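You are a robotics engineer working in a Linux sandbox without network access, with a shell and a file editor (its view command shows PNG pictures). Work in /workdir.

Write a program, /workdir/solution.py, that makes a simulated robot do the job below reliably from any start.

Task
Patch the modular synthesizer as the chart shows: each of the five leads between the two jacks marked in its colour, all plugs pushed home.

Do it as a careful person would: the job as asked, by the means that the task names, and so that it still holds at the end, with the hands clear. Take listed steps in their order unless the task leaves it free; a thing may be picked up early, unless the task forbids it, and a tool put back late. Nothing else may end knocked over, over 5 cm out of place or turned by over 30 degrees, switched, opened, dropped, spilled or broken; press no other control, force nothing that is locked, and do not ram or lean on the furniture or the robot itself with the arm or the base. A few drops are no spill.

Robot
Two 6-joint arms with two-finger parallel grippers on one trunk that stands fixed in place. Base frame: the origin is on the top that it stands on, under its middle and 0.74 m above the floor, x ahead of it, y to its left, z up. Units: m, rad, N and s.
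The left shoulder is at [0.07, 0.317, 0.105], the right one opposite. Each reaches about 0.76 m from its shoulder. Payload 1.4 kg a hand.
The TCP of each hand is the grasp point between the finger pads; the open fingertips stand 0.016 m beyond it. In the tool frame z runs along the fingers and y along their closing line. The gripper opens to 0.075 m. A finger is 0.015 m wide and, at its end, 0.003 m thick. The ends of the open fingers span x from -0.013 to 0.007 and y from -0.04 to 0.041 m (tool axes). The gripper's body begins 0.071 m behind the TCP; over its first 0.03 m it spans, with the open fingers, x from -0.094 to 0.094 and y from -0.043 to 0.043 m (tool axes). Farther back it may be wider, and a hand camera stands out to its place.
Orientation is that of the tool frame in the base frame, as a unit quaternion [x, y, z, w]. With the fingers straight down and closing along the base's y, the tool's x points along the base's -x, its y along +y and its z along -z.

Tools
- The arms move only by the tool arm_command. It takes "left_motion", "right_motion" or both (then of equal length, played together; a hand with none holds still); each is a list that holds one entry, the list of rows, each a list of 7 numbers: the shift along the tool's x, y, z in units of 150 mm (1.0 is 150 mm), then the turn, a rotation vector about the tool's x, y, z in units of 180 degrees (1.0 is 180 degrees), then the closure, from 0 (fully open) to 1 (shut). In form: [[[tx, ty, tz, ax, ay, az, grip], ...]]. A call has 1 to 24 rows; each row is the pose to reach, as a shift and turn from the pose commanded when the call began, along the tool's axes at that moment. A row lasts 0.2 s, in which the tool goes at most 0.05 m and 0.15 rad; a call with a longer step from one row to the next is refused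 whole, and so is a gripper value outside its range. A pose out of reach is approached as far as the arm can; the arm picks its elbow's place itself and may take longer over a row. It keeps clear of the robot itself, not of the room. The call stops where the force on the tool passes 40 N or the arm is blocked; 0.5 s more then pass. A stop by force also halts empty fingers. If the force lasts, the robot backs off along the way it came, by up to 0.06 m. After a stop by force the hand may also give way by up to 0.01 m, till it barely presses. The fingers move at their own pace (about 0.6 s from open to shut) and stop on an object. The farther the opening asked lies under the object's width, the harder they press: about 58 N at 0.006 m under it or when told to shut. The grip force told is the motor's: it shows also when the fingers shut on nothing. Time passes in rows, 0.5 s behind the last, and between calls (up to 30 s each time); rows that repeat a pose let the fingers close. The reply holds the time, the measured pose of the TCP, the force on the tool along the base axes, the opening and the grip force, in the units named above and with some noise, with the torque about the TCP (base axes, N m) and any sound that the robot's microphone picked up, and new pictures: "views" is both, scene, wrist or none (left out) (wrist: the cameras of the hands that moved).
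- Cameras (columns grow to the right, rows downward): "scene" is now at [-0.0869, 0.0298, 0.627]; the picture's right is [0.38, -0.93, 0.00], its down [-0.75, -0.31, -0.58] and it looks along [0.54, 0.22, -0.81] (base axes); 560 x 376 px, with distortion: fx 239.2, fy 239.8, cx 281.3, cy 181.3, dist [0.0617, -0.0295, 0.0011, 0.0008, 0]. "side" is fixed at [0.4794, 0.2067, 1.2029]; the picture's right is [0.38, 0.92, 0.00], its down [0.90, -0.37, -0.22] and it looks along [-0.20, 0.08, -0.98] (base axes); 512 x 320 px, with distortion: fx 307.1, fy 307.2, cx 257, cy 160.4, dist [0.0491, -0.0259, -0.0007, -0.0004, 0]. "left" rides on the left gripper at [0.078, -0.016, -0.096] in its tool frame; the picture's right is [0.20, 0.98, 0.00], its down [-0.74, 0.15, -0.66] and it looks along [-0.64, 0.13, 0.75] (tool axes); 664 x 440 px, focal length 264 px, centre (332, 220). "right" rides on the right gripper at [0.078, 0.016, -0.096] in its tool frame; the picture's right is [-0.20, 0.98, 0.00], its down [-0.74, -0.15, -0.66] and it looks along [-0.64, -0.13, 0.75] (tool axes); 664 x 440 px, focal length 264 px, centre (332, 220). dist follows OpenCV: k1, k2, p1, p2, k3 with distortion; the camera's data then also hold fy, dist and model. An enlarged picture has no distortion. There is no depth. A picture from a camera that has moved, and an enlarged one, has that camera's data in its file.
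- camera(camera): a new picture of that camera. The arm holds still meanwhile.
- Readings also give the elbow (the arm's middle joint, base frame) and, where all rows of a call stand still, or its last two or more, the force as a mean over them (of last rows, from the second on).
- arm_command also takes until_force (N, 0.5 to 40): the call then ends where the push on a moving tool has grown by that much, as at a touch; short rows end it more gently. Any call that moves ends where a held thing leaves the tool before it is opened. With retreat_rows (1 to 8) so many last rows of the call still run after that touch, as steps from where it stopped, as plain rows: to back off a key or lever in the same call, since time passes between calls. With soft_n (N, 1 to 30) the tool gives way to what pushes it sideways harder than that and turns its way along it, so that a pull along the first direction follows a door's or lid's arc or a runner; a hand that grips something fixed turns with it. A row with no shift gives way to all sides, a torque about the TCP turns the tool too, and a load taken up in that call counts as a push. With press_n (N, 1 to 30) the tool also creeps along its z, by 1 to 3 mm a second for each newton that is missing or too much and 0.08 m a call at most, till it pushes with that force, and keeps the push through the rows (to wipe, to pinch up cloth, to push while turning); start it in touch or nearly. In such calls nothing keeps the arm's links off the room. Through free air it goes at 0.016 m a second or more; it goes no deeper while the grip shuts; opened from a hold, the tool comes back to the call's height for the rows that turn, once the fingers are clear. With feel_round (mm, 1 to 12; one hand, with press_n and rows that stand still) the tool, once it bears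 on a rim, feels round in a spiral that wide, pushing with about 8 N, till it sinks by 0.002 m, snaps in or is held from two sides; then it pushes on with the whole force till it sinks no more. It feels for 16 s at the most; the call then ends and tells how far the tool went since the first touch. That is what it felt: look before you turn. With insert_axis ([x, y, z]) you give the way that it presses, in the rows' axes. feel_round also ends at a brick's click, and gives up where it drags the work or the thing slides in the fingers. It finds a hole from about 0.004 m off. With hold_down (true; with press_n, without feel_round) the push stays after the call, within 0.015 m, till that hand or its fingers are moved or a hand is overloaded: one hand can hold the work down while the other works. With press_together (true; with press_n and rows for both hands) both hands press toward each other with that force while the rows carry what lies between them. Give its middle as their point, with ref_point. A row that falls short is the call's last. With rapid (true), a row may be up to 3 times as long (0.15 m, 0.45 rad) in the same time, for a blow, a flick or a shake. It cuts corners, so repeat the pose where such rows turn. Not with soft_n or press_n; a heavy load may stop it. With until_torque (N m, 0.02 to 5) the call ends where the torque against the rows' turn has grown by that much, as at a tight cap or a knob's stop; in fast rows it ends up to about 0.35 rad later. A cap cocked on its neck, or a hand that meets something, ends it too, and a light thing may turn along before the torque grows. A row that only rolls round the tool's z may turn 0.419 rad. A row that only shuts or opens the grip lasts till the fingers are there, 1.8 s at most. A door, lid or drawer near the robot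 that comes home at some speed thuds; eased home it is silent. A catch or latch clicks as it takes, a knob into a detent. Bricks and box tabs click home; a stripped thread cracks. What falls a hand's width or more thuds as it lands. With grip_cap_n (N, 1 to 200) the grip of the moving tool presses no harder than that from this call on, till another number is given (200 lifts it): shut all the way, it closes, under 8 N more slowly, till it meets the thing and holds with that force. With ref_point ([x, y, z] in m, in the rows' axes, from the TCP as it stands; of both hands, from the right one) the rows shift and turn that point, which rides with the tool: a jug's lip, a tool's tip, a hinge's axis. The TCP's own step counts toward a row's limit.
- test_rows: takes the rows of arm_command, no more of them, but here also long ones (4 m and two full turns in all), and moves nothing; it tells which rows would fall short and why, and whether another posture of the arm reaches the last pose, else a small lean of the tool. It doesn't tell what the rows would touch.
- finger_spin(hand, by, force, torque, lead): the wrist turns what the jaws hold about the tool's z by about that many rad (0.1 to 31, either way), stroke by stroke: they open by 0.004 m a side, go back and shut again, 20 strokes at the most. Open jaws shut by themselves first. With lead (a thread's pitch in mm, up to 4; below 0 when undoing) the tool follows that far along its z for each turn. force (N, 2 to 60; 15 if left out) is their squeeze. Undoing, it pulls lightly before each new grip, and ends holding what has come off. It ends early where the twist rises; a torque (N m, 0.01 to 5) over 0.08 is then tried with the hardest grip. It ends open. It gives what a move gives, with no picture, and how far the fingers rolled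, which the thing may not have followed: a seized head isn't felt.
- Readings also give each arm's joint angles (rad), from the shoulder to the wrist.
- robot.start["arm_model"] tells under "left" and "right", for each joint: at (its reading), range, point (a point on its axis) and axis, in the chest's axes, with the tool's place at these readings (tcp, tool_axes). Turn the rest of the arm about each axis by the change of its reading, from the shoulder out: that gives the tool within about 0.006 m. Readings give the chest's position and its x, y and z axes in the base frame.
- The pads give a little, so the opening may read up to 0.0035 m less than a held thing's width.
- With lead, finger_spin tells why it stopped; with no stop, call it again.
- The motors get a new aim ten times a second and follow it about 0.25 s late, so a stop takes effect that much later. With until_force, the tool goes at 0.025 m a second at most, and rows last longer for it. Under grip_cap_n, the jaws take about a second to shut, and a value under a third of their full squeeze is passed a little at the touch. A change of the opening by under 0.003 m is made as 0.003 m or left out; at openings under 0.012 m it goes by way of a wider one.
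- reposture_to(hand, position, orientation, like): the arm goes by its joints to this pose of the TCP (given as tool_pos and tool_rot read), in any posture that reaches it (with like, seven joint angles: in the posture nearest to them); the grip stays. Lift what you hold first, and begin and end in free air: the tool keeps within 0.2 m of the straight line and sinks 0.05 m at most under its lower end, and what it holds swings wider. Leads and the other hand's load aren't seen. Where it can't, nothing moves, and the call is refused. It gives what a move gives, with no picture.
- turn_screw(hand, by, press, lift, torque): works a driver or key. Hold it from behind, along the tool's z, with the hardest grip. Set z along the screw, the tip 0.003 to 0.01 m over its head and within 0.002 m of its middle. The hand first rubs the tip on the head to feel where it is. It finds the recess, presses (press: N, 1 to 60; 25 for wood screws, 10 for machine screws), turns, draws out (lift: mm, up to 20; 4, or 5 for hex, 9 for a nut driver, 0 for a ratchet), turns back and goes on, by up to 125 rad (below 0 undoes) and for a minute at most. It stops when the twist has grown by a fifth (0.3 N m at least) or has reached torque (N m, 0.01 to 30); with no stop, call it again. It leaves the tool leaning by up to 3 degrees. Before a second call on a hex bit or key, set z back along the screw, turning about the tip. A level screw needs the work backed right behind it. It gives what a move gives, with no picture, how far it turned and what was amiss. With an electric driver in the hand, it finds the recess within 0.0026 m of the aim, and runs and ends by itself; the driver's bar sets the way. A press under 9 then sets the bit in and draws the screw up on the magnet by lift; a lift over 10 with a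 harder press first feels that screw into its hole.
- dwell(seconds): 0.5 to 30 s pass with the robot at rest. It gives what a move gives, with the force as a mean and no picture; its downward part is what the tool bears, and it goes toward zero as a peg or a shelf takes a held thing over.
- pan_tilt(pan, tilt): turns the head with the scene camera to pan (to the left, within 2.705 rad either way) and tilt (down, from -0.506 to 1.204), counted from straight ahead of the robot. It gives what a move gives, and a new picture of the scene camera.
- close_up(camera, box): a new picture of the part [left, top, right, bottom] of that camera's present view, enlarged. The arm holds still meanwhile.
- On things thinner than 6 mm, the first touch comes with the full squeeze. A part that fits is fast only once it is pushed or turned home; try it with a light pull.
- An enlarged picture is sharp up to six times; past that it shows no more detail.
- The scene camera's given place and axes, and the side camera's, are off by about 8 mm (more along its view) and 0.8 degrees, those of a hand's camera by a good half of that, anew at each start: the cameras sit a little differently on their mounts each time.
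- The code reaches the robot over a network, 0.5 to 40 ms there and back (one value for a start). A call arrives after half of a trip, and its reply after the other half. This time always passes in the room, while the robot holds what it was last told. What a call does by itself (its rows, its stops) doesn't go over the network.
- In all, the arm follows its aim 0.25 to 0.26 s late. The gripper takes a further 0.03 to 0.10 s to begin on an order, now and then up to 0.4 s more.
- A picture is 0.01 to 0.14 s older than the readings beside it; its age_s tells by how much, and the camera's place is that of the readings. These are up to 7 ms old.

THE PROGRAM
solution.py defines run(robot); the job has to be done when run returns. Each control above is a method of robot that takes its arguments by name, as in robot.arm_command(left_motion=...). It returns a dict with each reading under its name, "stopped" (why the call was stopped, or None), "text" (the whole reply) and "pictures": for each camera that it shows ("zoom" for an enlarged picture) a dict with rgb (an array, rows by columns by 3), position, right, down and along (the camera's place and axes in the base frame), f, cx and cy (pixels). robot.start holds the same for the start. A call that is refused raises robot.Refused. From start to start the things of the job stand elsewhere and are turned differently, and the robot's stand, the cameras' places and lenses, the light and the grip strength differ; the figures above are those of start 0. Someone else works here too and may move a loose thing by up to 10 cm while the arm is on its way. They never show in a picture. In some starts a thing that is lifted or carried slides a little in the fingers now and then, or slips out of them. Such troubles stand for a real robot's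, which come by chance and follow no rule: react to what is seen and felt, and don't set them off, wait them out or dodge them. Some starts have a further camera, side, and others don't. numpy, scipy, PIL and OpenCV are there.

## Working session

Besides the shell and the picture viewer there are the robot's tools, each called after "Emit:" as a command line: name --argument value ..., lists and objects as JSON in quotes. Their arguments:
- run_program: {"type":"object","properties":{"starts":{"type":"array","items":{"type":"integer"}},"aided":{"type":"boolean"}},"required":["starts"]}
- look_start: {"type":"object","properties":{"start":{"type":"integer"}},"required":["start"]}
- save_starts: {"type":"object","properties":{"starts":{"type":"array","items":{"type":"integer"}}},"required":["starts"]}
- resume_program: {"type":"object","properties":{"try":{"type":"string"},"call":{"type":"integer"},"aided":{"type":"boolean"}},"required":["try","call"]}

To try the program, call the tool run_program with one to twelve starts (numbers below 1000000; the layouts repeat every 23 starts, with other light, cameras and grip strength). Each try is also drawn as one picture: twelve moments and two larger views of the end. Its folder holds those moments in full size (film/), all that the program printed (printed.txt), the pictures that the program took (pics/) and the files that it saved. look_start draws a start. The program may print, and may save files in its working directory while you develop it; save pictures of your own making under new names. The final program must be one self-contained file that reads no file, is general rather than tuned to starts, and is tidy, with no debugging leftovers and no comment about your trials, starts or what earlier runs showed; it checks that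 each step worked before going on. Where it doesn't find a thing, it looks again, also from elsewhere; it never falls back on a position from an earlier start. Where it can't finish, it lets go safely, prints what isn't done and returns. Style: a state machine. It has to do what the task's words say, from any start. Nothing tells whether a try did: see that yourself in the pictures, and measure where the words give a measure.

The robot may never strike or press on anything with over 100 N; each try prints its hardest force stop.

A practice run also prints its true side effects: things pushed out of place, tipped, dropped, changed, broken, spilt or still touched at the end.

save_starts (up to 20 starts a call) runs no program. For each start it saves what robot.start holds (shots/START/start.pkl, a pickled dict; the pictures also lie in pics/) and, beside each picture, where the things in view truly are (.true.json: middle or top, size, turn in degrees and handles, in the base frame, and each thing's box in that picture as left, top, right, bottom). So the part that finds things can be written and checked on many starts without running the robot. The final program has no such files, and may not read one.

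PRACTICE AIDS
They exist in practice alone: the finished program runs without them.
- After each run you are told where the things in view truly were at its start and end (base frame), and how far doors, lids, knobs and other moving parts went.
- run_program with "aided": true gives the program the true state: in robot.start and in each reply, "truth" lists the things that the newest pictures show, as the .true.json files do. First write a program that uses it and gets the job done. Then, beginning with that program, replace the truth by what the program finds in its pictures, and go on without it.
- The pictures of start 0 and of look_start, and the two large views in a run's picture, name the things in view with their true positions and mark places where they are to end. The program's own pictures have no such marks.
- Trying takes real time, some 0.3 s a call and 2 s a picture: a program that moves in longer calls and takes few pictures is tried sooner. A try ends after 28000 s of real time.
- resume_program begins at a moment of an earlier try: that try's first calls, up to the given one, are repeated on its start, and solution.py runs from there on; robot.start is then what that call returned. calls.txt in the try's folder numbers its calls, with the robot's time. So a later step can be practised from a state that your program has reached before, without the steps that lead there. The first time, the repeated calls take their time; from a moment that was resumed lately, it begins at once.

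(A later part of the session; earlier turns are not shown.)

```bash
cd /workdir; cat src/ff_cord.py; cat src/g_plan.py
```

```text
# ------------------------------------------------------------------ tracing cords

# A cord is traced in steps of this length, each of which may bend aside in these ways.
CORD_STEP = 0.006
BENDS = np.array([size * heading(turn)[:2] for size, count in ((0, 1), (0.22, 6), (0.48, 10), (0.8, 12))
                  for turn in np.linspace(0, 2 * np.pi, count, endpoint=False)])
# The outline (x, y, z) of the nearly shut fingers in the tool frame.
SHUT_FINGERS = [(x, side * y, z) for x, y, z in ((0.0, 0.01, 0.016), (0.012, 0.04, -0.07), (-0.03, 0.045, -0.09)) for side in (-1, 1)]


def cord_maps(view):
    """The colour maps for cords. In strong light the yellow one is as pale as wood, but less reddish."""
    a, b = chroma(view)
    yellowness = -b - 2.5 * np.abs(a)
    return {**colour_maps(view), "yellow": np.clip((yellowness - np.median(yellowness) - 0.15) / 0.12, 0, 1)}


class CordView:
    """A hand's picture as evidence of where cords run; `panel` is where that picture shows the panel."""

    def __init__(self, room, arm, view, panel):
        self.room, self.view = room, view
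        self.members = {colour: cv2.GaussianBlur(member, (0, 0), 1.0) for colour, member in cord_maps(view).items()}
        self.bare = 1 - np.minimum(cv2.dilate(sum(self.members.values()), np.ones((3, 3))), 1)
        cv2.fillConvexPoly(self.bare, cv2.convexHull(view.project((view.pose * arm.mount.inverse()).out(SHUT_FINGERS)).astype(np.int32)), 0)
        view.pose = room.panel * panel.inverse() * view.pose

    def support(self, colour, points, ways):
        """How much the picture speaks for a cord through these points, or against it."""
        view, member = self.view, self.members[colour]
        across = np.cross(ways, unit(points - view.pose.p))
        middle, *flanks = (view.project(points + k * 0.005 * unit(across)) for k in (0, -1, 1))
        ridge = view.sample(member, middle) - 0.45 * sum(view.sample(member, flank) for flank in flanks)
        hidden = (points[..., 2] < PANEL_Z) & self.room.in_sight(view.pose.p, points, PANEL_Z)
        return (ridge * np.linalg.norm(across, axis=-1) - 0.25 * view.sample(self.bare, middle)) * view.inside(middle) * ~hidden


def traced_cord(room, views, jack, length):
    """Points along the cord of a seated plug, as far as the views bear them out; found by a beam search."""
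    starts = room.jack_point(jack, PLUG_LENGTH - SHAFT_LENGTH) + grid(*[[-0.002, 0, 0.002]] * 2).reshape(-1, 1, 3)
    paths, gains = starts + np.outer([-CORD_STEP, 0], UP), np.zeros((len(starts), 1))
    for _ in range(int(length / CORD_STEP)):
        way = unit(paths[:, -1] - paths[:, -2])
        side = unit(np.cross(way, [0.6, 0.7, 0.4]))
        ways = unit(way[:, None] + BENDS @ np.stack([side, np.cross(way, side)], 1))
        points = paths[:, -1:] + CORD_STEP * ways
        support = np.mean([view.support(room.seated[jack], points, ways) for view in views], axis=0)
        again = np.linalg.norm(points[:, :, None] - paths[:, None, :-3], axis=3).min(axis=2, initial=1.0) < 0.005
        sunk = np.minimum(room.case_distance(points), points[..., 2]) < -0.003
        gain = gains[:, -1:] + support * ~again - 0.12 - 0.4 * np.sum(BENDS ** 2, axis=1) - sunk
        order = np.argsort(-gain, axis=None)
        cells = np.round(np.concatenate([points / 0.003, ways / 0.4], 2).reshape(-1, 6)[order])
        i, j = np.unravel_index(order[np.sort(np.unique(cells, axis=0, return_index=True)[1])[:300]], gain.shape)
        paths, gains = np.concatenate([paths[i], points[i, j, None]], 1), np.c_[gains[i], gain[i, j]]
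    return paths[0, 1:2 + gains[0].argmax()]


# ------------------------------------------------------------------ choosing grips and places

WORK_OPENING, REGRIP_OPENING, HOVER, LOW = 0.033, 0.024, 0.065, 0.022
MOST_PITCH, LAST_SLANT, MOST_TIPPED = np.radians([104, 14, 13])
ENTRY_DEPTH, ENTRY_FORCE, FULL_FORCE, MOST_FORCE, CORD_FORCE = 0.012, 9.0, 30.0, 37.0, 12.0
# Ways from the top of a seated plug in which its cord may be drawn out.
HAUL_WAYS = np.array([heading(way) * np.cos(rise) + UP * np.sin(rise)
                      for way in np.radians(np.arange(0, 360, 15)) for rise in np.radians([12, 25, 40])])


def tightness(gap):
    """The cost of coming near to things."""
    return 40 * np.maximum(0.015 - gap, 0)


def shunning(rots, shunned):
    """The cost of orientations that are like those which did not work."""
    return 0.5 * sum(turn_between(rots, R) < 0.4 for R in shunned)


def backed(pose, distance):
    """The pose drawn back along the fingers."""
    return pose.shifted(-distance * pose.R[:, 2])


class Grip:
    """How the hand of `arm` takes a plug, `at` a distance behind its tip; `gaps` are those to the two open pads.

    With `to_insert`, the plug is to be swung along the fingers and put in; otherwise it is only to be moved.
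    """

    def __init__(self, arm, plug, at, gaps, to_insert):
        self.arm, self.plug, self.at, self.gaps, self.to_insert = arm, plug, at, gaps, to_insert
        self.point, self.radius, self.pose = plug.point(at), RADIUS_AT[at], None
        self.opening = 2 * self.radius + sum(gaps)

    def afloat(self, room):
        """Whether the lead hangs so high there that the fingers need not go down to what is under it."""
        return self.point[2] - room.level_at(self.point) > (0.022 if abs(self.plug.axis[2]) > 0.35 else 0.04)

    def places(self, room, rots):
        """For each orientation, the tool's place with the lead between the pads and, unless it is afloat, the fingertips down."""
        places = self.point - rots @ (PINCH + [0, (self.gaps[0] - self.gaps[1]) / 2, 0])
        if self.afloat(room):
            return places + 0.004 * rots[:, :, 2]
        corners = [(FINGER_END[k] + [0, self.radius + 0.001, 0]) * [1, side, 1] for k in range(3) for side in (-1, 1)]
        sunk = max(room.level_at(self.point), self.point[2] - 0.011) - places[:, 2] - (rots[:, 2] @ np.transpose(corners)).min(axis=1)
        return places - (sunk / np.maximum(-rots[:, 2, 2], 0.5))[:, None] * rots[:, :, 2]

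    def renewed(self, room, plug):
        """The same grip on the plug as it is seen now."""
        grip = Grip(self.arm, plug, self.at, self.gaps, self.to_insert)
        grip.pose = Pose(grip.places(room, self.pose.R[None])[0], self.pose.R)
        return grip

    def is_near(self, other):
        return self.arm is other.arm and turn_between(self.pose.R, other.pose.R) < 0.6 \
            and np.linalg.norm(self.pose.p - other.pose.p) < 0.06

    def litter_cost(self, litter, rots):
        """The cost of other leads' parts that lie under the fingers or between them."""
        x, y = (rots[:, :, k] @ (litter - self.point).T for k in (0, 1))
        low, high = self.radius + np.array(self.gaps) + 0.004
        return np.minimum(0.06 * np.sum((np.abs(x) < 0.012) & (y > -low) & (y < high), axis=1), 4.0)

    def fouling_cost(self, course, rots):
        """The cost of having a finger come down on the `course` of the cord that it is to take, which pushes that away."""
        x, y, z = (rots[:, :, k] @ (course - self.point).T for k in range(3))
        up, aside = 0.012 - z, np.abs(y) - self.opening / 2
        return 1.5 * np.any((up > 0) & (x < 0.013) & (x > -0.014 - 0.7 * up) & (aside > -0.005) & (aside < 0.006 + 0.4 * up), axis=1)


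def pad_gaps(at):
    """The ways to open the fingers round a part of a lead, each with its cost: wide, narrow, or close on one side."""
    wide = WORK_OPENING / 2 - RADIUS_AT[at]
    return [((wide, wide), 0.0), ((0.005, 0.005), 0.4), ((0.0015, 0.009), 0.7), ((0.009, 0.0015), 0.7)]


def hover_pose(arm, pose):
    """From where a grip's pose is approached: back along the fingers, tipped as far as the reach demands."""
    return arm.kin.eased(backed(pose, HOVER)) or backed(pose, LOW)


def grip_room(room, arm, pose, opening):
    """The least gap on the way down to a grip's pose."""
    if arm.kin.slack(pose) < 0.04 or arm.kin.slack(backed(pose, LOW)) < 0.02:
        return -1.0
    gap = room.clearance(arm, pose, opening, touching=True)
    if gap < 0:
        return gap
    return min(gap, *(room.clearance(arm, *stage, touching=True) for stage in
                      ((pose, 0.004), (backed(pose, LOW), opening), (hover_pose(arm, pose), opening))))


GRIP_ROTS = np.array([exp_rot(heading(facing) * roll) @ hand_rot(facing, lean)
                      for facing in np.radians(np.arange(0, 360, 8)) for lean in np.radians(np.arange(-40, 31, 8))
                      for roll in np.radians(np.arange(-32, 33, 8))])


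def best_grip(room, grip, forwards=0.0, present=None, shunned=(), litter=(), limit=np.inf, course=()):
    """The cost and tool pose of the best way to make a grip, if there is one that costs less than `limit`.

    `forwards` is the cost of having the tip of a plug to insert on the camera's side. The hand's orientation
    stays near the `present` one and away from those `shunned`; the fingers keep off the `litter` and the cord's `course`.
    """
    arm, axis = grip.arm, grip.plug.axis
    rots = exp_rot(UP * bearing(axis)) @ GRIP_ROTS
    x, y, z = (axis @ rots).T
    skew, pitch, roll = np.abs(np.arcsin(np.clip(y, -1, 1))), np.arctan2(x, z), np.abs(np.arcsin(rots[:, 2, 1]))
    end_on = np.abs(rots @ unit(backed(Pose(PINCH, np.eye(3)), -2 * LOW).p - arm.mount.p) @ axis)
    costs = 1.0 * skew + 2.5 * skew ** 2 + (0.4 if grip.afloat(room) else 1.0) * (1.2 * roll + 2 * roll ** 2) \
        + 0.3 * np.abs(np.arcsin(rots[:, 2, 0])) + 12 * np.maximum(end_on - 0.87, 0) + np.where(skew > 0.55, np.inf, 0)
    if grip.to_insert:
        costs += 0.6 * np.maximum(np.abs(pitch) - 1.25, 0) + 0.2 * (pitch < -0.2) + forwards * (pitch > 0.4) \
            + np.where(np.abs(pitch) > MOST_PITCH, np.inf, 0)
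    if present is not None:
        costs += 0.3 * turn_between(rots, present)
    costs += shunning(rots, shunned)
    rots, costs = rots[costs < limit], costs[costs < limit]
    if len(litter):
        costs += grip.litter_cost(litter, rots)
    if len(course):
        costs += grip.fouling_cost(course, rots)
    places, (spheres, radii) = grip.places(room, rots), hand_spheres(arm, Pose(0 * UP, np.eye(3)), grip.opening)
    points = places[:, None] + np.swapaxes(rots @ spheres.T, 1, 2)
    gaps = (np.minimum(room.distance(points), room.case_distance(points) + BRUSH * (radii < 0.006)) - radii)
    gaps = gaps[:, 8 * bool(room.level_at(grip.point)):].min(axis=1)
    bounds, best = costs + np.where(gaps > 0, tightness(gaps), np.inf), (limit, None)
    for k in np.argsort(bounds):
        if bounds[k] >= best[0]:
            break
        pose = Pose(places[k], rots[k])
        gap = grip_room(room, arm, pose, grip.opening)
        if gap > 0:
            best = cheapest([best, (costs[k] + tightness(gap) + 2 * max(0.12 - arm.kin.slack(backed(pose, LOW)), 0), pose)])
    return best


def cord_grip(arm, point, way, gaps):
    """A grip on a cord that runs along `way` through a point."""
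    return Grip(arm, Plug(None, point + (CORD_AT - BARREL_MIDDLE) * way, way), CORD_AT, gaps, False)


def haul_path(room, grip, top, goal):
    """Poses that carry a gripped cord high over the `top` of its plug to a goal; None if there is no room.

    The hand does not turn, which would wind the cord round a finger.
    """
    arm, reach = grip.arm, np.linalg.norm(goal - top)

    def pose(point, height):
        R = hand_rot(np.clip(arm.kin.facing(grip.pose), *(arm.kin.outward(point) + np.radians([72, 288]))))
        return arm.kin.eased(Pose(point * [1, 1, 0] + height * UP - R @ PINCH, R))

    corners = [grip.pose, backed(grip.pose, 0.01), pose(grip.point, max(grip.point[2] + 0.01, 0.13))]
    for point in np.linspace(grip.point, goal, 4)[1:-1]:
        corners.append(pose(point, top[2] + np.clip(reach ** 2 - np.sum((point - top)[:2] ** 2), 0.03 ** 2, 0.09 ** 2) ** 0.5))
    corners.append(pose(goal, goal[2]))
    path = all(corners) and arm.kin.sweep(corners)
    return path if path and min(room.clearance(arm, stage, 0.004, touching=True) for stage in path) > 0 else None


def haul_reach(k):
    """How far from its plug the k-th point of a traced cord can be carried without pulling at it."""
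    return 0.85 * k * CORD_STEP - 0.018


def laying_goals(place, cord, k):
    """Where to carry the k-th point of a cord to lay its loop over towards a place, as a list of (cost, goal)."""
    way = place - cord[0]
    return [(8 * (CORD_LENGTH - k * CORD_STEP), cord[0] + unit(way) * min(haul_reach(k), np.linalg.norm(way)))]


def dragging_goals(room, place, cord, k):
    """Where to carry the k-th point of a cord to drag its loose plug to a place on the table, as a list of (cost, goal)."""
    goals, tip = cord[0] + haul_reach(k) * HAUL_WAYS, cord[-1] + PLUG_LENGTH * unit(cord[-1] - cord[-4])
    offsets, rest = (tip - goals) * [1, 1, 0], (len(cord) - 1 - k) * CORD_STEP + PLUG_LENGTH
    spans = np.minimum(np.linalg.norm(offsets, axis=1), np.sqrt(np.maximum(rest ** 2 - goals[:, 2] ** 2, 0)))
    tips = goals * [1, 1, 0] + unit(offsets) * spans[:, None]
    costs = 15 * np.linalg.norm(tips - place, axis=1) + 25 * np.maximum(0.03 - room.case_distance(tips), 0) \
        + 30 * np.maximum(0.07 - np.linalg.norm((tips - tip)[:, :2], axis=1), 0) \
        + 10 * rest + 8 * np.linalg.norm((goals - place)[:, :2], axis=1)
    return [(costs[n], goals[n]) for n in np.argsort(costs)[:6]]


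def best_haul(room, arm, cords, aims, shunned):
    """The best grip on a traced cord, off the `shunned` points, and the path on which to carry it.

    For each jack whose cord may be taken, `aims` holds the function that gives the goals for a point of that cord.
    """
    points, options = np.concatenate([np.linspace(cord[:-1], cord[1:], 6).reshape(-1, 3) for cord in cords.values()]), []
    for jack, (gaps, narrow) in product(aims, pad_gaps(CORD_AT)[:2]):
        for k in range(9, min(len(cords[jack]) - 2, int(0.8 * CORD_LENGTH / CORD_STEP)), 2):
            extra = narrow + 0.8 * sum(np.linalg.norm(cords[jack][k] - point) < 0.025 for point in shunned)
            options.append(([(cost + extra, goal) for cost, goal in aims[jack](cords[jack], k)], cords[jack], k, gaps))
    best = (np.inf, None, None)
    for goals, cord, k, gaps in sorted(options, key=lambda option: option[0][0][0]):
        if goals[0][0] >= best[0]:
            break
        grip = cord_grip(arm, cord[k], unit(cord[k + 2] - cord[k - 2]), gaps)
        own = np.linalg.norm(points[:, None] - cord[k - 5:k + 6], axis=2).min(axis=1) < 0.006
        litter = points[~own & (points[:, 2] > cord[k, 2] - 0.015)]
        effort, grip.pose = best_grip(room, grip, litter=litter, limit=best[0] - goals[0][0], course=cord)
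        for cost, goal in goals:
            path = grip.pose and cost + effort < best[0] and haul_path(room, grip, cord[0], goal)
            if path:
                best = cheapest([best, (cost + effort + abs(unit(path[-1].into(cord[0]))[1]), grip, path)])
    return best[1:]


def best_drop(room, arm, held, cord, clutter, outwards):
    """The tool pose that lays a held plug on the table, at a free place that the left hand reaches with ease.

    With `outwards`, the plug points away from that arm, whose hand can then take it with the cord on the camera's side.
    """
    left, now = room.arms[0], held.moved(arm.pose)
    places, rots = [], []
    for x in np.arange(-0.06, 0.13, 0.02):
        for y in np.outer([-1, 1], CASE_Y + np.arange(0.06, 0.19, 0.02)).ravel():
            place = room.panel.out([x, y, -PANEL_Z])
            cost = 1.5 * np.linalg.norm(place - now.middle) + 2 * (abs(y) - CASE_Y) \
                + 8 * max(abs(left.kin.radius(place) - 0.31) - 0.05, 0)
            cost += 20 * cord.fixed * max(np.linalg.norm(place - cord.end) - 0.7 * CORD_LENGTH, 0)
            if len(clutter):
                cost += 20 * max(0.055 - np.linalg.norm(clutter - place, axis=1).min(), 0)
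            places.append((cost, place))
    for facing in bearing(arm.pose.R[:, 0]) + np.radians(np.arange(0, 360, 15)):
        for lean in np.radians(np.arange(-40, 31, 10)):
            R = hand_rot(facing, lean)
            rots.append((0.35 * turn_between(R, arm.pose.R) + 1.5 * abs((R @ held.axis)[2]), R))
    costs = np.add.outer([cost for cost, _ in places], [cost for cost, _ in rots])
    pointing = np.array([bearing(R @ held.axis) for _, R in rots])
    for row, (_, place) in zip(costs, places):
        row += 0.6 * cord.fixed * np.abs(wrap(pointing - bearing(place - cord.end))) \
            + 3 * outwards * np.maximum(np.abs(wrap(pointing - left.kin.outward(place))) - 1.5, 0)
    best = (np.inf, None)
    for i, j in zip(*np.unravel_index(np.argsort(costs, axis=None)[:6000], costs.shape)):
        if costs[i, j] >= best[0]:
            break
        R = rots[j][1]
        drop = Pose(places[i][1] - R @ held.middle, R)
        lowest = min(drop.out([held.tip, held.point(PLUG_LENGTH)])[:, 2].min() - 0.003, -BARREL_RADIUS,
                     drop.out(FINGER_END)[:, 2].min() - 0.001)
        drop = drop.shifted(-UP * lowest)
        gap = grip_room(room, arm, drop, WORK_OPENING) - BRUSH
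        if gap > 0.003:
            ends = drop.out([held.tip, held.point(PLUG_LENGTH + 0.02)])
            cost = costs[i, j] + 30 * max(0.012 - gap, 0) + 30 * max(0.025 - room.case_distance(ends).min(), 0) \
                + 20 * cord.moved(drop).strain(held)
            best = cheapest([best, (cost, drop)])
    return best[1]


def lookout(room, arm, spot, earlier):
    """A pose with a clear view of the table round a spot, from elsewhere than the `earlier` eyes."""
    around = spot * [1, 1, 0] + grid(*[np.linspace(-0.08, 0.08, 7)] * 2).reshape(-1, 3)
    around = around[room.case_distance(around) > 0.005]
    sight, options = arm.mount.R @ unit([0, -0.2, 1]), []
    for facing, lean, distance in product(np.radians(np.arange(0, 360, 15)), np.radians(np.arange(-36, 37, 12)), (0.26, 0.33)):
        R = hand_rot(facing, lean)
        eye = spot - distance * R @ sight
        pose = Pose(eye - R @ arm.mount.p, R)
        cost = 2 * (1 + (R @ sight)[2]) + distance + 0.5 * np.linalg.norm(pose.p - arm.aim.p) \
            + 0.1 * abs(arm.kin.facing(pose) - arm.kin.facing(arm.aim)) + 5 * max(0.12 - pose.p[2], 0) \
            + sum(8 * max(0.12 - np.linalg.norm(eye - other), 0) for other in earlier)
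        options.append((cost + 3 * (1 - room.in_sight(eye, around, 0).sum() / max(len(around), 1)), pose))
    for _, pose in sorted(options, key=lambda option: option[0]):
        if arm.kin.slack(pose) > 0.1 and room.clearance(arm, pose, arm.jaws) > 0.025 \
                and room.cord_distance(hand_spheres(arm, pose, arm.jaws)[0]).min() > 0.01:
            return pose
    return None


class Pivot:
    """A swing of a lightly held plug about its tip, which bears on a side of the case, till it is nearly upright.

    The hand pushes along `push`. Slants of the plug and leans of the fingers are counted towards it.
    """

    def __init__(self, held, wanted, spot, push, first_lean, sign=None):
        self.pinch, self.push = pinch_on(held), push
        self.length = np.linalg.norm(held.tip - self.pinch)
        self.spot = spot + UP * np.clip(0.082 - self.length, 0.031, 0.042)
        self.sign = sign or np.sign(pitch_in_hand(held) - wanted)
        self.leans = first_lean, LAST_SLANT - self.sign * wanted
        self.slant = self.sign * pitch_in_hand(held) + first_lean

    def pose(self, share, beyond=0.0):
        """The tool pose after a share of the swing, pushed on by `beyond`."""
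        slant = np.interp(share, [0, 0.8], [max(self.slant, LAST_SLANT), LAST_SLANT])
        R = hand_rot(bearing(self.sign * self.push), self.sign * np.interp(share, [0.4, 1], self.leans))
        pinch = self.spot + self.length * (UP * np.cos(slant) - self.push * np.sin(slant))
        return Pose(pinch + beyond * self.push - R @ self.pinch, R)


def best_pivot(room, arm, held, cord, wanted, clutter, shunned):
    """The best way to swing a held plug to the pitch `wanted`, off the `shunned` spots; None if there is no room for it."""
    faces = [([x, side * (CASE_Y + 0.003)], [0, -side], 2 * abs(x - 0.04)) for side in (-1, 1) for x in np.arange(-0.04, 0.11, 0.02)]
    faces += [([CASE_X[0] - 0.003, y], [1, 0], 0.8 - 0.5 * cord.fixed) for y in np.outer([-1, 1], [0.10, 0.12, 0.135]).ravel()]
    options = []
    for (place, inwards, cost), skew, lean in product(faces, np.radians(np.arange(-36, 37, 9)), np.radians(np.arange(-30, 21, 10))):
        pivot = Pivot(held, wanted, room.panel.out([*place, -PANEL_Z]), exp_rot(UP * skew) @ room.panel.R @ [*inwards, 0], lean)
        start = pivot.pose(0, -0.022)
        trailing = cord.moved(start)
        if LAST_SLANT < pivot.slant < 1.5 and trailing.strain(held) < 0.025:
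            cost += 1.2 * max(pivot.slant - 0.95, 0) + 0.5 * abs(lean - pivot.leans[1]) + 0.5 * abs(skew) + skew ** 2 \
                + 2 * np.linalg.norm(start.p - arm.pose.p) + 25 * trailing.strain(held) + 0.15 * max(abs(trailing.winding) - np.pi, 0)
            cost += 0.5 * sum(np.linalg.norm((spot - pivot.spot)[:2]) < 0.03 for spot in shunned) \
                + 1.2 * room.overhang(arm, pivot.pose(1))
            cost += 0.6 * np.any(np.linalg.norm((clutter - pivot.spot + 0.02 * pivot.push)[:, :2], axis=1) < 0.03)
            options.append((cost, pivot))
    best = (np.inf, None)
    for cost, pivot in sorted(options, key=lambda option: option[0]):
        if cost >= best[0]:
            break
        slack = min(arm.kin.slack(pivot.pose(*at)) for at in ((0, -0.022), (0, 0.015), (1, 0.02), (1, -0.03)))
        if slack > 0.03:
            gap = min(room.clearance(arm, pivot.pose(*at), 0.014) + extra
                      for *at, extra in ((0, -0.022, 0), (0, 0, 0), (0.4, 0, 0.004), (1, 0, 0.008)))
            if gap > 0:
                best = cheapest([best, (cost + 60 * max(0.014 - gap, 0) + 3 * max(0.1 - slack, 0), pivot)])
    return best[1]


def upright_pose(panel, held, R, jack, height):
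    """The tool pose nearest to `R` that holds the plug square to the panel, its tip at a height over a jack."""
    R = least_rot(R @ held.axis, -panel.R[:, 2]) @ R
    return Pose(panel.out(jack_place(jack) + UP * height) - R @ held.tip, R)


def entry_pose(arm, panel, held, R, jack, height):
    """The upright pose, tipped about the plug's tip as little as the reach demands, and by what angle."""
    pose = upright_pose(panel, held, R, jack, height)
    tip, hinge = pose.out(held.tip), np.cross(heading(arm.kin.outward(pose.out(arm.kin.wrist))), UP)
    for angle in np.radians(sorted(np.arange(-7, 36), key=abs)):
        R = exp_rot(hinge * angle) @ pose.R
        if arm.kin.slack(Pose(tip - R @ held.tip, R)) > 0.02:
            return Pose(tip - R @ held.tip, R), abs(angle)
    return pose, np.inf


def pressing_pose(arm, panel, held, R, jack, depth, force):
    """The command that pushes the held plug straight down a jack, in which it is `depth` deep."""
    return arm.kin.loaded(upright_pose(panel, held, R, jack, -depth), held.middle, -force * panel.R[:, 2])


def press_holds(room, arm, panel, colour, facings, jack):
    """Ways to hold a plug that stands in a jack for pressing it home, as (cost, plug in the hand, orientation).

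    `panel` is where the arm reckons the panel to be.
    """
    holds = []
    for facing, pitch in product(facings, np.radians(np.arange(-24, 25, 4))):
        hold = plug_in_hand(colour, pitch, PINCH + [0.001, 0, 0], PINCH_AT + 0.002)
        pose = upright_pose(panel, hold, hand_rot(facing, -pitch), jack, -SHAFT_LENGTH)
        gap = room.as_seen(panel).clearance(arm, pose, REGRIP_OPENING, ignore=jack, reach=-0.1)
        if gap > 0:
            slack = min(arm.kin.slack(pressing_pose(arm, panel, hold, pose.R, jack, SHAFT_LENGTH, FULL_FORCE)),
                        arm.kin.slack(pose.shifted((SHAFT_LENGTH - ENTRY_DEPTH) * UP)) + 0.05)
            cost = 0.8 * abs(pitch) + 60 * max(0.01 - gap, 0) + 6 * max(0.15 - slack, 0) + 20 * max(0.02 - slack, 0)
            holds.append((cost, hold, pose.R))
    return holds


def best_stance(room, arm, panel, held, cord, jack):
    """The cost and orientation of the hand's best stance for putting the held plug into a jack of the panel."""
    options = []
    for facing in arm.kin.outward(room.jack_point(jack)) + np.radians(np.arange(75, 286, 7)):
        R = hand_rot(facing, -pitch_in_hand(held))
        (above, tipped), (entered, bent) = (entry_pose(arm, panel, held, R, jack, h) for h in (0.004, -ENTRY_DEPTH))
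        gap = min(room.as_seen(panel).clearance(arm, pose, REGRIP_OPENING) for pose in (above, entered))
        if gap > 0 and max(tipped, bent) < MOST_TIPPED:
            slack = arm.kin.slack(arm.kin.loaded(entered, held.middle, -ENTRY_FORCE * UP))
            cost = 60 * max(0.012 - gap, 0) + 4 * max(0.12 - slack, 0) + 3 * tipped + 8 * bent
            trailing = cord.moved(above)
            options.append((cost + 0.15 * abs(trailing.winding) + 25 * trailing.strain(held), facing, R))
    best = (np.inf, None)
    for cost, facing, R in sorted(options, key=lambda option: option[0])[:10]:
        holds = press_holds(room, arm, panel, held.colour, [facing], jack) if cost < best[0] else []
        if holds:
            best = cheapest([best, (cost + cheapest(holds)[0], R)])
    return best
```

```bash
cd /workdir; sed -n 1,420p src/h_job.py
```

```text
# ------------------------------------------------------------------ the job

ORDER = ["yellow", "purple", "green", "blue", "red"]
HOME_RISE, SNAG_LAG, STUCK_LAG, CLEAR_HEIGHT = 0.0017, 0.012, 0.013, 0.21
MOST_STEPS, MOST_HITCHES, MOST_SETBACKS, MOST_HAULS = 1500, 12, 40, 7
# Within this distance of its axis and below this height, a cord may touch the left arm's foot.
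FOOT_ROOM, FOOT_HEIGHT = 0.066, 0.16
# The least opening that the fingers read when they have shut on each part of a lead.
THINNEST = {PINCH_AT: 0.0100, CORD_AT: 0.0006, SHAFT_AT: 0.0024}
# A plug that lies farther out than this may swing off the table when its lead is taken by the other end.
BRINK = 0.37
# Places round the synthesizer to look at, in the panel's frame.
SPOTS = [(0.14, 0.34), (0.06, 0.23), (0.06, -0.23), (0.12, -0.40), (0.2, 0.48), (-0.1, 0.28), (-0.1, -0.28)]
# Ways out from under a cord: a move towards the camera's side (m), a lean that way and a turn (degrees).
SHEDS = [(-0.10, -35, 0), (0.10, 25, 0), (0.03, 10, 70), (0.03, 10, -70), (-0.06, -35, 50), (-0.06, -35, -50)]


def post(arm, direction, reach, height, tilt):
    """A pose with the hand stretched out from its arm's foot, tipped outwards by `tilt` degrees."""
    return Pose(arm.kin.base + reach * heading(direction) + UP * height, hand_rot(direction + np.pi, -np.radians(tilt)))


def plumb_line(arm, heights):
    """The poses within reach at these heights over the arm's aim."""
    return [pose for pose in (arm.kin.eased(arm.aim.shifted(UP * height)) for height in heights) if pose]


class Job:
    """The state machine. Each state is a method that returns the next state, or None at the end."""

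    def __init__(self, robot):
        self.robot, self.head = robot, Head(robot)
        self.left, self.right = Arm(robot, "left"), Arm(robot, "right")
        self.room = Room([self.left, self.right])
        self.rest = {self.left: post(self.left, 1.52, 0.36, 0.18, 17), self.right: post(self.right, -0.26, 0.22, 0.22, 20)}
        self.marked, self.whereabouts, self.home = {}, {}, set()
        self.hitches, self.tries, self.presses, self.doubts = Counter(), Counter(), Counter(), Counter()
        self.hauls, self.tried_points, self.haul_way = Counter(), [], None
        self.setbacks = self.snags = 0
        self.clutter, self.eyes, self.shunned_rots, self.shunned_spots = np.zeros((0, 3)), [], [], []
        self.arm, self.pinch_at = self.left, PINCH_AT
        self.colour = self.jack = self.grip = self.held = self.cord = self.spot = None
        self.panel = self.head_panel = self.stance = self.outwards = None
        self.depth, self.farther = 0.0, np.zeros(3)
        self.sighted, self.in_doubt, self.inspected = False, False, True

    # -- helpers

    def attempt(self, step, most):
        """Count a try at a step for the present plug."""
        self.tries[step] += 1
        if self.tries[step] > most:
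            raise Hitch(f"too many tries to {step}")

    def holding(self):
        return self.arm.jaws == 0 and THINNEST[self.pinch_at] < self.arm.opening < 0.0165

    def check_hold(self):
        if not self.holding():
            raise Hitch("the plug has slipped")

    def seated_ends(self):
        return [jack for jack in self.marked[self.colour] if jack in self.room.seated]

    def home_plugs(self):
        return [(jack, self.room.seated[jack]) for jack in self.home]

    def may_fetch(self):
        return bool(self.seated_ends()) and self.hauls[self.colour] < MOST_HAULS

    def cord_in_front(self):
        """Whether the cord has to lie on the camera's side; behind the fingers, one that runs sideways jams the swing."""
        return bool(self.seated_ends() or self.tries["jammed"])

    def proceed(self, arm, path):
        """Follow a path in stretches, the shortest among the cords; back off where something holds the hand back."""
        laden = self.held is not None and arm is self.arm
        path, k = [arm.aim] + path, 1
        while k < len(path):
            free = takewhile(lambda pose: not self.room.may_hook(arm, pose), path[k - 1:k + (3 if laden else 8)])
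            end = k + max(len(list(free)) - 1, 1)
            arm.follow(path[k:end], step=0.045, turn=0.145)
            if np.linalg.norm(arm.pose.p - arm.aim.p) > SNAG_LAG:
                arm.follow(path[max(k - 3, 0):end][::-1], step=0.045, turn=0.145)
                arm.settle()
                raise Snag(arm)
            if laden:
                self.cord = self.cord.moved(arm.aim)
                self.check_hold()
            k = end

    def travel(self, arm, goal):
        laden = self.held is not None and arm is self.arm
        path = goal and self.room.route(arm, goal, *((self.held, self.cord) if laden else ()))[0]
        if not path:
            raise Hitch("no way there")
        self.proceed(arm, path)
        if np.linalg.norm(arm.pose.p - goal.p) > 0.025:
            raise Hitch("the arm did not get there")

    def make_way(self, arm):
        """Take the other arm out of this one's way."""
        if arm is self.left and np.linalg.norm(self.right.aim.p - self.rest[self.right].p) > 0.03:
            self.travel(self.right, self.rest[self.right])
        if arm is self.right and (self.left.aim.p[1] < 0.25 or self.left.aim.p[2] < 0.15):
            self.travel(self.left, post(self.left, 0.3, 0.24, 0.27, 30))

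    def go_to_rest(self):
        for arm in (self.right, self.left):
            self.travel(arm, self.rest[arm])

    def pinch(self, grip, steps):
        """From just above a grip, go along the fingers till their tips bear, at most `steps` beyond it, and shut them."""
        arm, ahead = grip.arm, grip.arm.pose.R[:, 2]
        arm.shift(ahead * (LOW + 0.004 * bool(steps)), step=0.008)
        for _ in range(steps):
            if arm.lag(ahead) > 0.0045:
                break
            arm.shift(ahead * 0.003)
        if steps or arm.lag(ahead) > 0.0045:
            preload = 0.0025 + (grip.opening / 2 - grip.radius) * abs(arm.pose.R[2, 1])
            arm.shift(ahead * (preload - arm.lag(ahead)))
        self.pinch_at = grip.at
        arm.set_jaws(0.0, hold=2, grip_cap_n=200)

    def take_cord(self):
        """Come down to the chosen grip on a cord, guided by the panel as it is seen from over there, and shut the fingers."""
        arm, grip, self.panel = self.left, self.grip, self.room.panel
        self.travel(arm, hover_pose(arm, grip.pose))
        with suppress(Hitch):
            self.measure_panel(afresh=True)
        low = backed(self.panel * self.room.panel.inverse() * grip.pose, LOW)
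        arm.go(arm.corrected(low), step=0.015)
        arm.go(arm.corrected(low))
        self.pinch(grip, 0 if grip.afloat(self.room) else 4)

    def meet_case(self, pivot, wanted):
        """Push the lightly held plug on till its tip is felt or seen to bear on the case; tells the swing from there."""
        arm, before = self.left, self.held
        arm.go(pivot.pose(0, 0.003), step=0.008)
        for _ in range(4):
            if arm.lag(pivot.push) > 0.005 or not self.holding():
                break
            self.held = copy(before)
            with suppress(Hitch):
                self.measure_held()
            if self.held.score > 0.65 and pivot.sign * (pitch_in_hand(before) - pitch_in_hand(self.held)) > 0.12:
                break
            self.held = before
            arm.shift(pivot.push * 0.009, step=0.005)
        ahead = (arm.pose.out(self.held.tip) - pivot.spot) @ pivot.push
        return Pivot(self.held, wanted, (pivot.spot + ahead * pivot.push) * [1, 1, 0], pivot.push, pivot.leans[0], pivot.sign)

    def swing(self, pivot, wanted):
        """Push the lightly held plug through its swing, as far as it goes with ease."""
        arm, beyond = self.left, 0.004
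        for shares in ((0.1, 0.2, 0.3), (0.4, 0.5), (0.6, 0.7), (0.8, 0.9), (1.0,)):
            self.check_hold()
            self.held = plug_in_hand(self.colour, wanted + 0.1 * pivot.sign, pivot.pinch, pivot.length)
            if shares[0] > 0.1 and arm.lag(pivot.push) > STUCK_LAG:
                return
            arm.follow([pivot.pose(share, beyond) for share in shares], step=0.007, turn=0.06)
        expected = self.held
        for _ in range(3):
            self.measure_held()
            short = pivot.sign * (pitch_in_hand(self.held) - wanted)
            if short < 0.06 or arm.lag(pivot.push) > STUCK_LAG + 0.004 * (short < 0.3):
                return
            arm.shift(pivot.push * min(short * pivot.length, 0.012), step=0.005)
            self.held = expected

    def leave_case(self, pivot):
        """Draw the swung plug back from the case; where the hand may have come up under a cord, the way that it came."""
        arm, room = self.left, self.room
        arm.shift(-pivot.push * (arm.lag(pivot.push) + 0.01), step=0.015)
        way = arm.kin.sweep([arm.aim, pivot.pose(0.4, -0.025), pivot.pose(0.4, -0.1)]) if room.overhang(arm, pivot.pose(1)) else []
        way = list(takewhile(lambda pose: room.clearance(arm, pose, 0.014) > 0 and self.cord.moved(pose).strain(self.held) < 0.005, way))
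        self.proceed(arm, way or [arm.aim.shifted(-0.015 * pivot.push)])

    def push(self, rest, sunk, force):
        """Push the held plug down its jack, `sunk` below the command `rest`; tells how far below that it is then."""
        return self.left.bear(rest, self.held.middle, -self.panel.R[:, 2], sunk, force)

    def feed(self, force):
        """Ease the command back to where the held plug is; if its tip seems to be in the jack, after a push."""
        arm, down = self.left, -self.panel.R[:, 2]
        rest = arm.aim.shifted(-down * arm.lag(down, self.held.middle))
        if self.tip_over_jack()[2] < -0.003:
            self.push(rest, self.push(rest, 0.002, force), 1.0)
        else:
            arm.go(rest, step=0.004)

    def measure_held(self):
        """See how the plug sits in the hand; where a cord or a shadow hides it, it is taken to sit as it did just before.

        `farther` corrects its distance from the camera, where a picture tells least.
        """
        arm = self.left
        self.check_hold()
        view = arm.look(arm.pose.out(self.held.point(0.040)), 3.6)
        view.pose = arm.mount
        held = held_plug(view, self.held.shifted(-self.farther))
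        if self.held.score > 0.6 and held.score < (0.4 if held.axis @ self.held.axis > 0.85 else 0.7):
            self.held.score -= 0.1
        elif held.score < 0.4:
            raise Hitch("no plug seen in the hand")
        else:
            self.held = held.shifted(self.farther)

    def measure_panel(self, afresh=False):
        """Find the panel in the left hand's picture, `afresh` if the hand has come from elsewhere since it was seen last.

        Gives the picture, and whether it showed the panel.
        """
        view, jacks, plugs = self.left.look(), self.room.free_jacks(), self.home_plugs()
        if afresh:
            panel, seen = panel_near(view, self.panel, self.left.pose.p, jacks, plugs)
        else:
            panel, seen = fit_panel(view, self.panel, jacks, 0.02, plugs)
        if seen:
            self.panel = panel
        elif afresh:
            raise Hitch("the jacks are not seen")
        return view, bool(seen)

    def room_near(self, arm, place):
        """The room as a hand sees it, if the case is near a place and in its sight."""
        room = self.room
        if room.case_distance(place) > 0.06:
            return room
        panel, seen = panel_near(arm.look(), room.panel, place, room.free_jacks(), tilt_doubt=0.04)
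        return room.as_seen(panel) if len(seen) > 3 and np.linalg.norm(panel.into(place) - room.panel.into(place)) < 0.028 else room

    def tip_over_jack(self):
        return self.panel.into(self.left.pose.out(self.held.tip)) - jack_place(self.jack)

    def has_entered(self):
        """Look whether the held plug's tip is down in its jack, and note it if so."""
        self.measure_panel()
        *aside, height = self.tip_over_jack()
        if height < -0.0055 and np.hypot(*aside) < 0.008:
            self.room.seated[self.jack], self.depth = self.colour, -height
        return self.jack in self.room.seated

    def choose_grip(self, plugs, room, view=None):
        """Choose a plug, a hand and a grip, to put it in or else to move it; tells whether there is any.

        With the `view` from over the present grip, the choice heeds what lies round the plug and stays near that grip.
        """
        best, detour, present = (np.inf, None), 1.0 + self.tries["move the plug"], view and self.grip
        colours = [colour for colour in ORDER if colour != self.colour or not self.seated_ends()]
        ways = [(self.left, PINCH_AT, True, 0.0)]
        ways += [(arm, at, False, detour + 1.2 * (at != PINCH_AT)) for at in RADIUS_AT for arm in room.arms]
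        for plug in plugs:
            around = room.as_seen(room.panel.shifted(room.intrusion(plug)))
            litter = litter_round(view, plug, colours) if view else ()
            risk = 2 * (1 - plug.score) + 3 * any(other.middle[0] > max(plug.middle[0], BRINK) for other in plugs)
            for arm, at, to_insert, extra in ways:
                for gaps, narrow in pad_gaps(at):
                    grip = Grip(arm, plug, at, gaps, to_insert)
                    cost = risk + extra + narrow + 0.6 * self.tries[arm.side, at]
                    cost += 0.3 * bool(present and (arm, at) != (present.arm, present.at))
                    if cost < best[0]:
                        effort, grip.pose = best_grip(around, grip, 3.0 * self.cord_in_front(),
                                                      present.pose.R if present and arm is present.arm else None,
                                                      self.shunned_rots, litter, best[0] - cost)
                        best = (cost + effort, grip) if grip.pose else best
        if best[1]:
            self.grip, self.whereabouts[self.colour] = best[1], best[1].plug.middle
        return bool(best[1])

    def choose_cord(self, cords):
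        """Choose a grip on one of these caught cords, another at each try, and the way to draw it; tells whether there is any."""
        panel, turn = self.room.panel, self.presses[self.jack] - 1
        for k in range(turn, turn + len(cords)):
            point, way, side = cords[k % len(cords)]
            self.grip = cord_grip(self.left, panel.out(point), panel.R @ way, pad_gaps(CORD_AT)[0][0])
            _, self.grip.pose = best_grip(self.room, self.grip, present=self.left.pose.R)
            if self.grip.pose:
                self.outwards = panel.R @ unit((side + 0.3 * way) * [1, 1, 0] + 0.6 * UP)
                return True
        return False

    def trace_cords(self, direction):
        """The cords of the plugs that are home, from the left hand's views on both sides of a bearing from its foot."""
        arm, room, views = self.left, self.room, []
        self.make_way(arm)
        self.arm, arm.jaws = arm, 0.012
        for side, (aside, reach) in product((1, -1), ((70, 0.2), (55, 0.27), (40, 0.2), (25, 0.27))):
            towards = direction + side * np.radians(aside)
            pose = arm.kin.eased(Pose(arm.kin.base + reach * heading(towards) + 0.25 * UP, hand_rot(towards + side * 1.3 - 0.19)), 0.06)
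            if pose and room.clearance(arm, pose, arm.jaws) > 0.015:
                self.travel(arm, pose)
                view = arm.look()
                panel, seen = panel_near(view, room.panel, room.panel.out([0, 0.06 * side, 0]), room.free_jacks(), self.home_plugs())
                if seen:
                    views.append(CordView(room, arm, view, panel))
        if len(views) < 4:
            raise Hitch("the cords are not seen well")
        return {jack: traced_cord(room, views, jack, 0.2 if self.home.issuperset(self.marked[colour]) else CORD_LENGTH)
                for jack, colour in self.home_plugs()}

    def choose_haul(self, cords, aims):
        """Choose where to take one of the traced cords and how to carry it; tells whether there is any way."""
        self.grip, self.haul_way = best_haul(self.room, self.left, cords, aims, self.tried_points)
        return bool(self.grip)

    def views(self):
        """Pictures of the table, first of where the present lead is likely to be, each with the area that it shows."""
        room, likely = self.room, self.whereabouts.get(self.colour)
        right_side = room.panel.out([0.06, -0.33, -PANEL_Z])
        if likely is None or room.panel.into(likely)[1] < -CASE_Y:
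            self.make_way(self.left)
            yield self.head.look(right_side, 0.26), right_side, 0.32
        spots = [room.panel.out([x, y, -PANEL_Z]) for x, y in SPOTS]
        if likely is not None:
            spots = [likely, likely] + sorted(spots, key=lambda spot: np.linalg.norm(spot - likely))
        for spot in spots:
            arm = self.left if self.left.kin.radius(spot) < self.right.kin.radius(spot) + 0.1 else self.right
            self.make_way(arm)
            pose = lookout(room, arm, spot, self.eyes)
            if pose:
                self.travel(arm, pose)
                self.eyes.append(pose.out(arm.mount.p))
                yield arm.look(spot, 1.1), spot, 0.2
        self.go_to_rest()
        for centre, radius in ((room.panel.p, 0.2), (right_side, 0.3)):
            yield self.head.look(centre, radius), centre, radius + 0.05

    # -- states

    def survey(self):
        """Find the synthesizer and read the chart; if that fails, with the left arm elsewhere and in a wider view."""
        self.go_to_rest()
        for aside, radius in ((0.0, 0.26), (0.0, 0.36), (0.13, 0.3), (-0.13, 0.3)):
            view, guess = self.head.look([0.28, 0.26 + aside, 0.09], radius), Pose([0.21, 0.26 + aside, PANEL_Z], np.eye(3))
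            panel, seen = fit_panel(view, search_panel(view, guess, JACKS, 0.13, 0.25), JACKS, 0.01)
            reading = read_chart(view, panel) if len(seen) >= 13 else None
            if reading:
                sight = panel.p - view.pose.p
                self.head_panel, self.room.panel = panel, Pose(panel.p, exp_rot(UP * bearing(panel.R[:, 0])))
                self.room.chart, self.marked = reading
                self.room.shift(sight * (PANEL_Z - panel.p[2]) / sight[2])
                return self.choose_lead
            self.travel(self.left, post(self.left, 1.75, 0.42, 0.14, 20))
        return self.finish

    def choose_lead(self):
        if not self.marked:
            return self.survey
        self.tries.clear()
        leads = [colour for colour in ORDER
                 if self.hitches[colour] < MOST_HITCHES and not self.home.issuperset(self.marked[colour])]
        if self.in_doubt or not leads and not self.inspected:
            return self.inspect
        if self.home and (not leads or len(self.home) == 2) and self.hauls[len(self.home)] < MOST_HAULS:
            return self.tidy
        if not leads:
            return self.finish
        self.colour, self.inspected = min(leads, key=lambda colour: self.hitches[colour] // 5), False
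        self.jack = next((jack for jack in self.seated_ends() if jack not in self.home), None)
        return self.revisit if self.jack else self.search

    def search(self):
        self.attempt("find the plug", 6)
        for view, centre, half in islice(self.views(), 4 if self.may_fetch() else None):
            if self.choose_grip(self.room.loose_plugs(view, self.colour, centre, half)[:2], self.room):
                self.clutter = self.room.clutter(view, self.colour)
                return self.approach
        if self.may_fetch():
            return self.fetch
        self.hitches[self.colour] += 2
        raise Hitch("no plug found that can be taken")

    def fetch(self):
        """Where a lead's loose plug cannot be taken, choose how to draw it beside the case by its cord."""
        room, kin, jack = self.room, self.left.kin, self.seated_ends()[0]
        self.hauls[self.colour] += 1
        likely = self.whereabouts.get(self.colour, room.panel.p)
        cords = self.trace_cords(np.clip(kin.outward(room.jack_point(jack) + likely - kin.base), -0.5, 0.5))
        side = np.sign(jack_place(jack)[1] + 0.4 * room.panel.into(cords[jack][-1])[1])
        place = room.panel.out([0.0, side * (CASE_Y + 0.06), -PANEL_Z])
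        self.whereabouts[self.colour], self.eyes = place, []
        if not self.choose_haul(cords, {jack: partial(dragging_goals, room, place)}):
            self.whereabouts[self.colour] = cords[jack][-1] * [1, 1, 0]
            raise Hitch("the cord cannot be taken")
        return self.haul

    def haul(self):
        """Take a cord so lightly that it slips rather than pulls, carry it to its new place and let go."""
        arm, self.inspected, self.snags = self.left, False, 0
        arm.jaws = self.grip.opening
        self.take_cord()
        self.tried_points.append(self.grip.point)
        if self.holding():
            arm.set_jaws(0.0, grip_cap_n=3)
            offset = arm.aim.p - self.grip.pose.p
            with suppress(Hitch):
                self.proceed(arm, [pose.shifted(offset * 0.8 ** k) for k, pose in enumerate(self.haul_way)])
        arm.set_jaws(REGRIP_OPENING, grip_cap_n=200)
        return self.lift_clear

    def approach(self):
        """Come over the plug, and choose the grip anew by what the hand sees there."""
        self.attempt("reach the plug", 10)
        if self.may_fetch() and self.tries["reach the plug"] > 4 + self.tries["move the plug"]:
            return self.fetch
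        before, place = self.grip, self.grip.plug.middle
        arm = self.arm = before.arm
        self.make_way(arm)
        arm.jaws = WORK_OPENING
        self.travel(arm, hover_pose(arm, before.pose))
        view = arm.look(place, 1.5)
        arm.calibrate(view)
        plugs = self.room.loose_plugs(view, self.colour, place, 0.09, before.plug)[:2]
        found = plugs and self.choose_grip(plugs, self.room_near(arm, plugs[0].middle), view)
        if found and self.grip.is_near(before):
            return self.close_in
```

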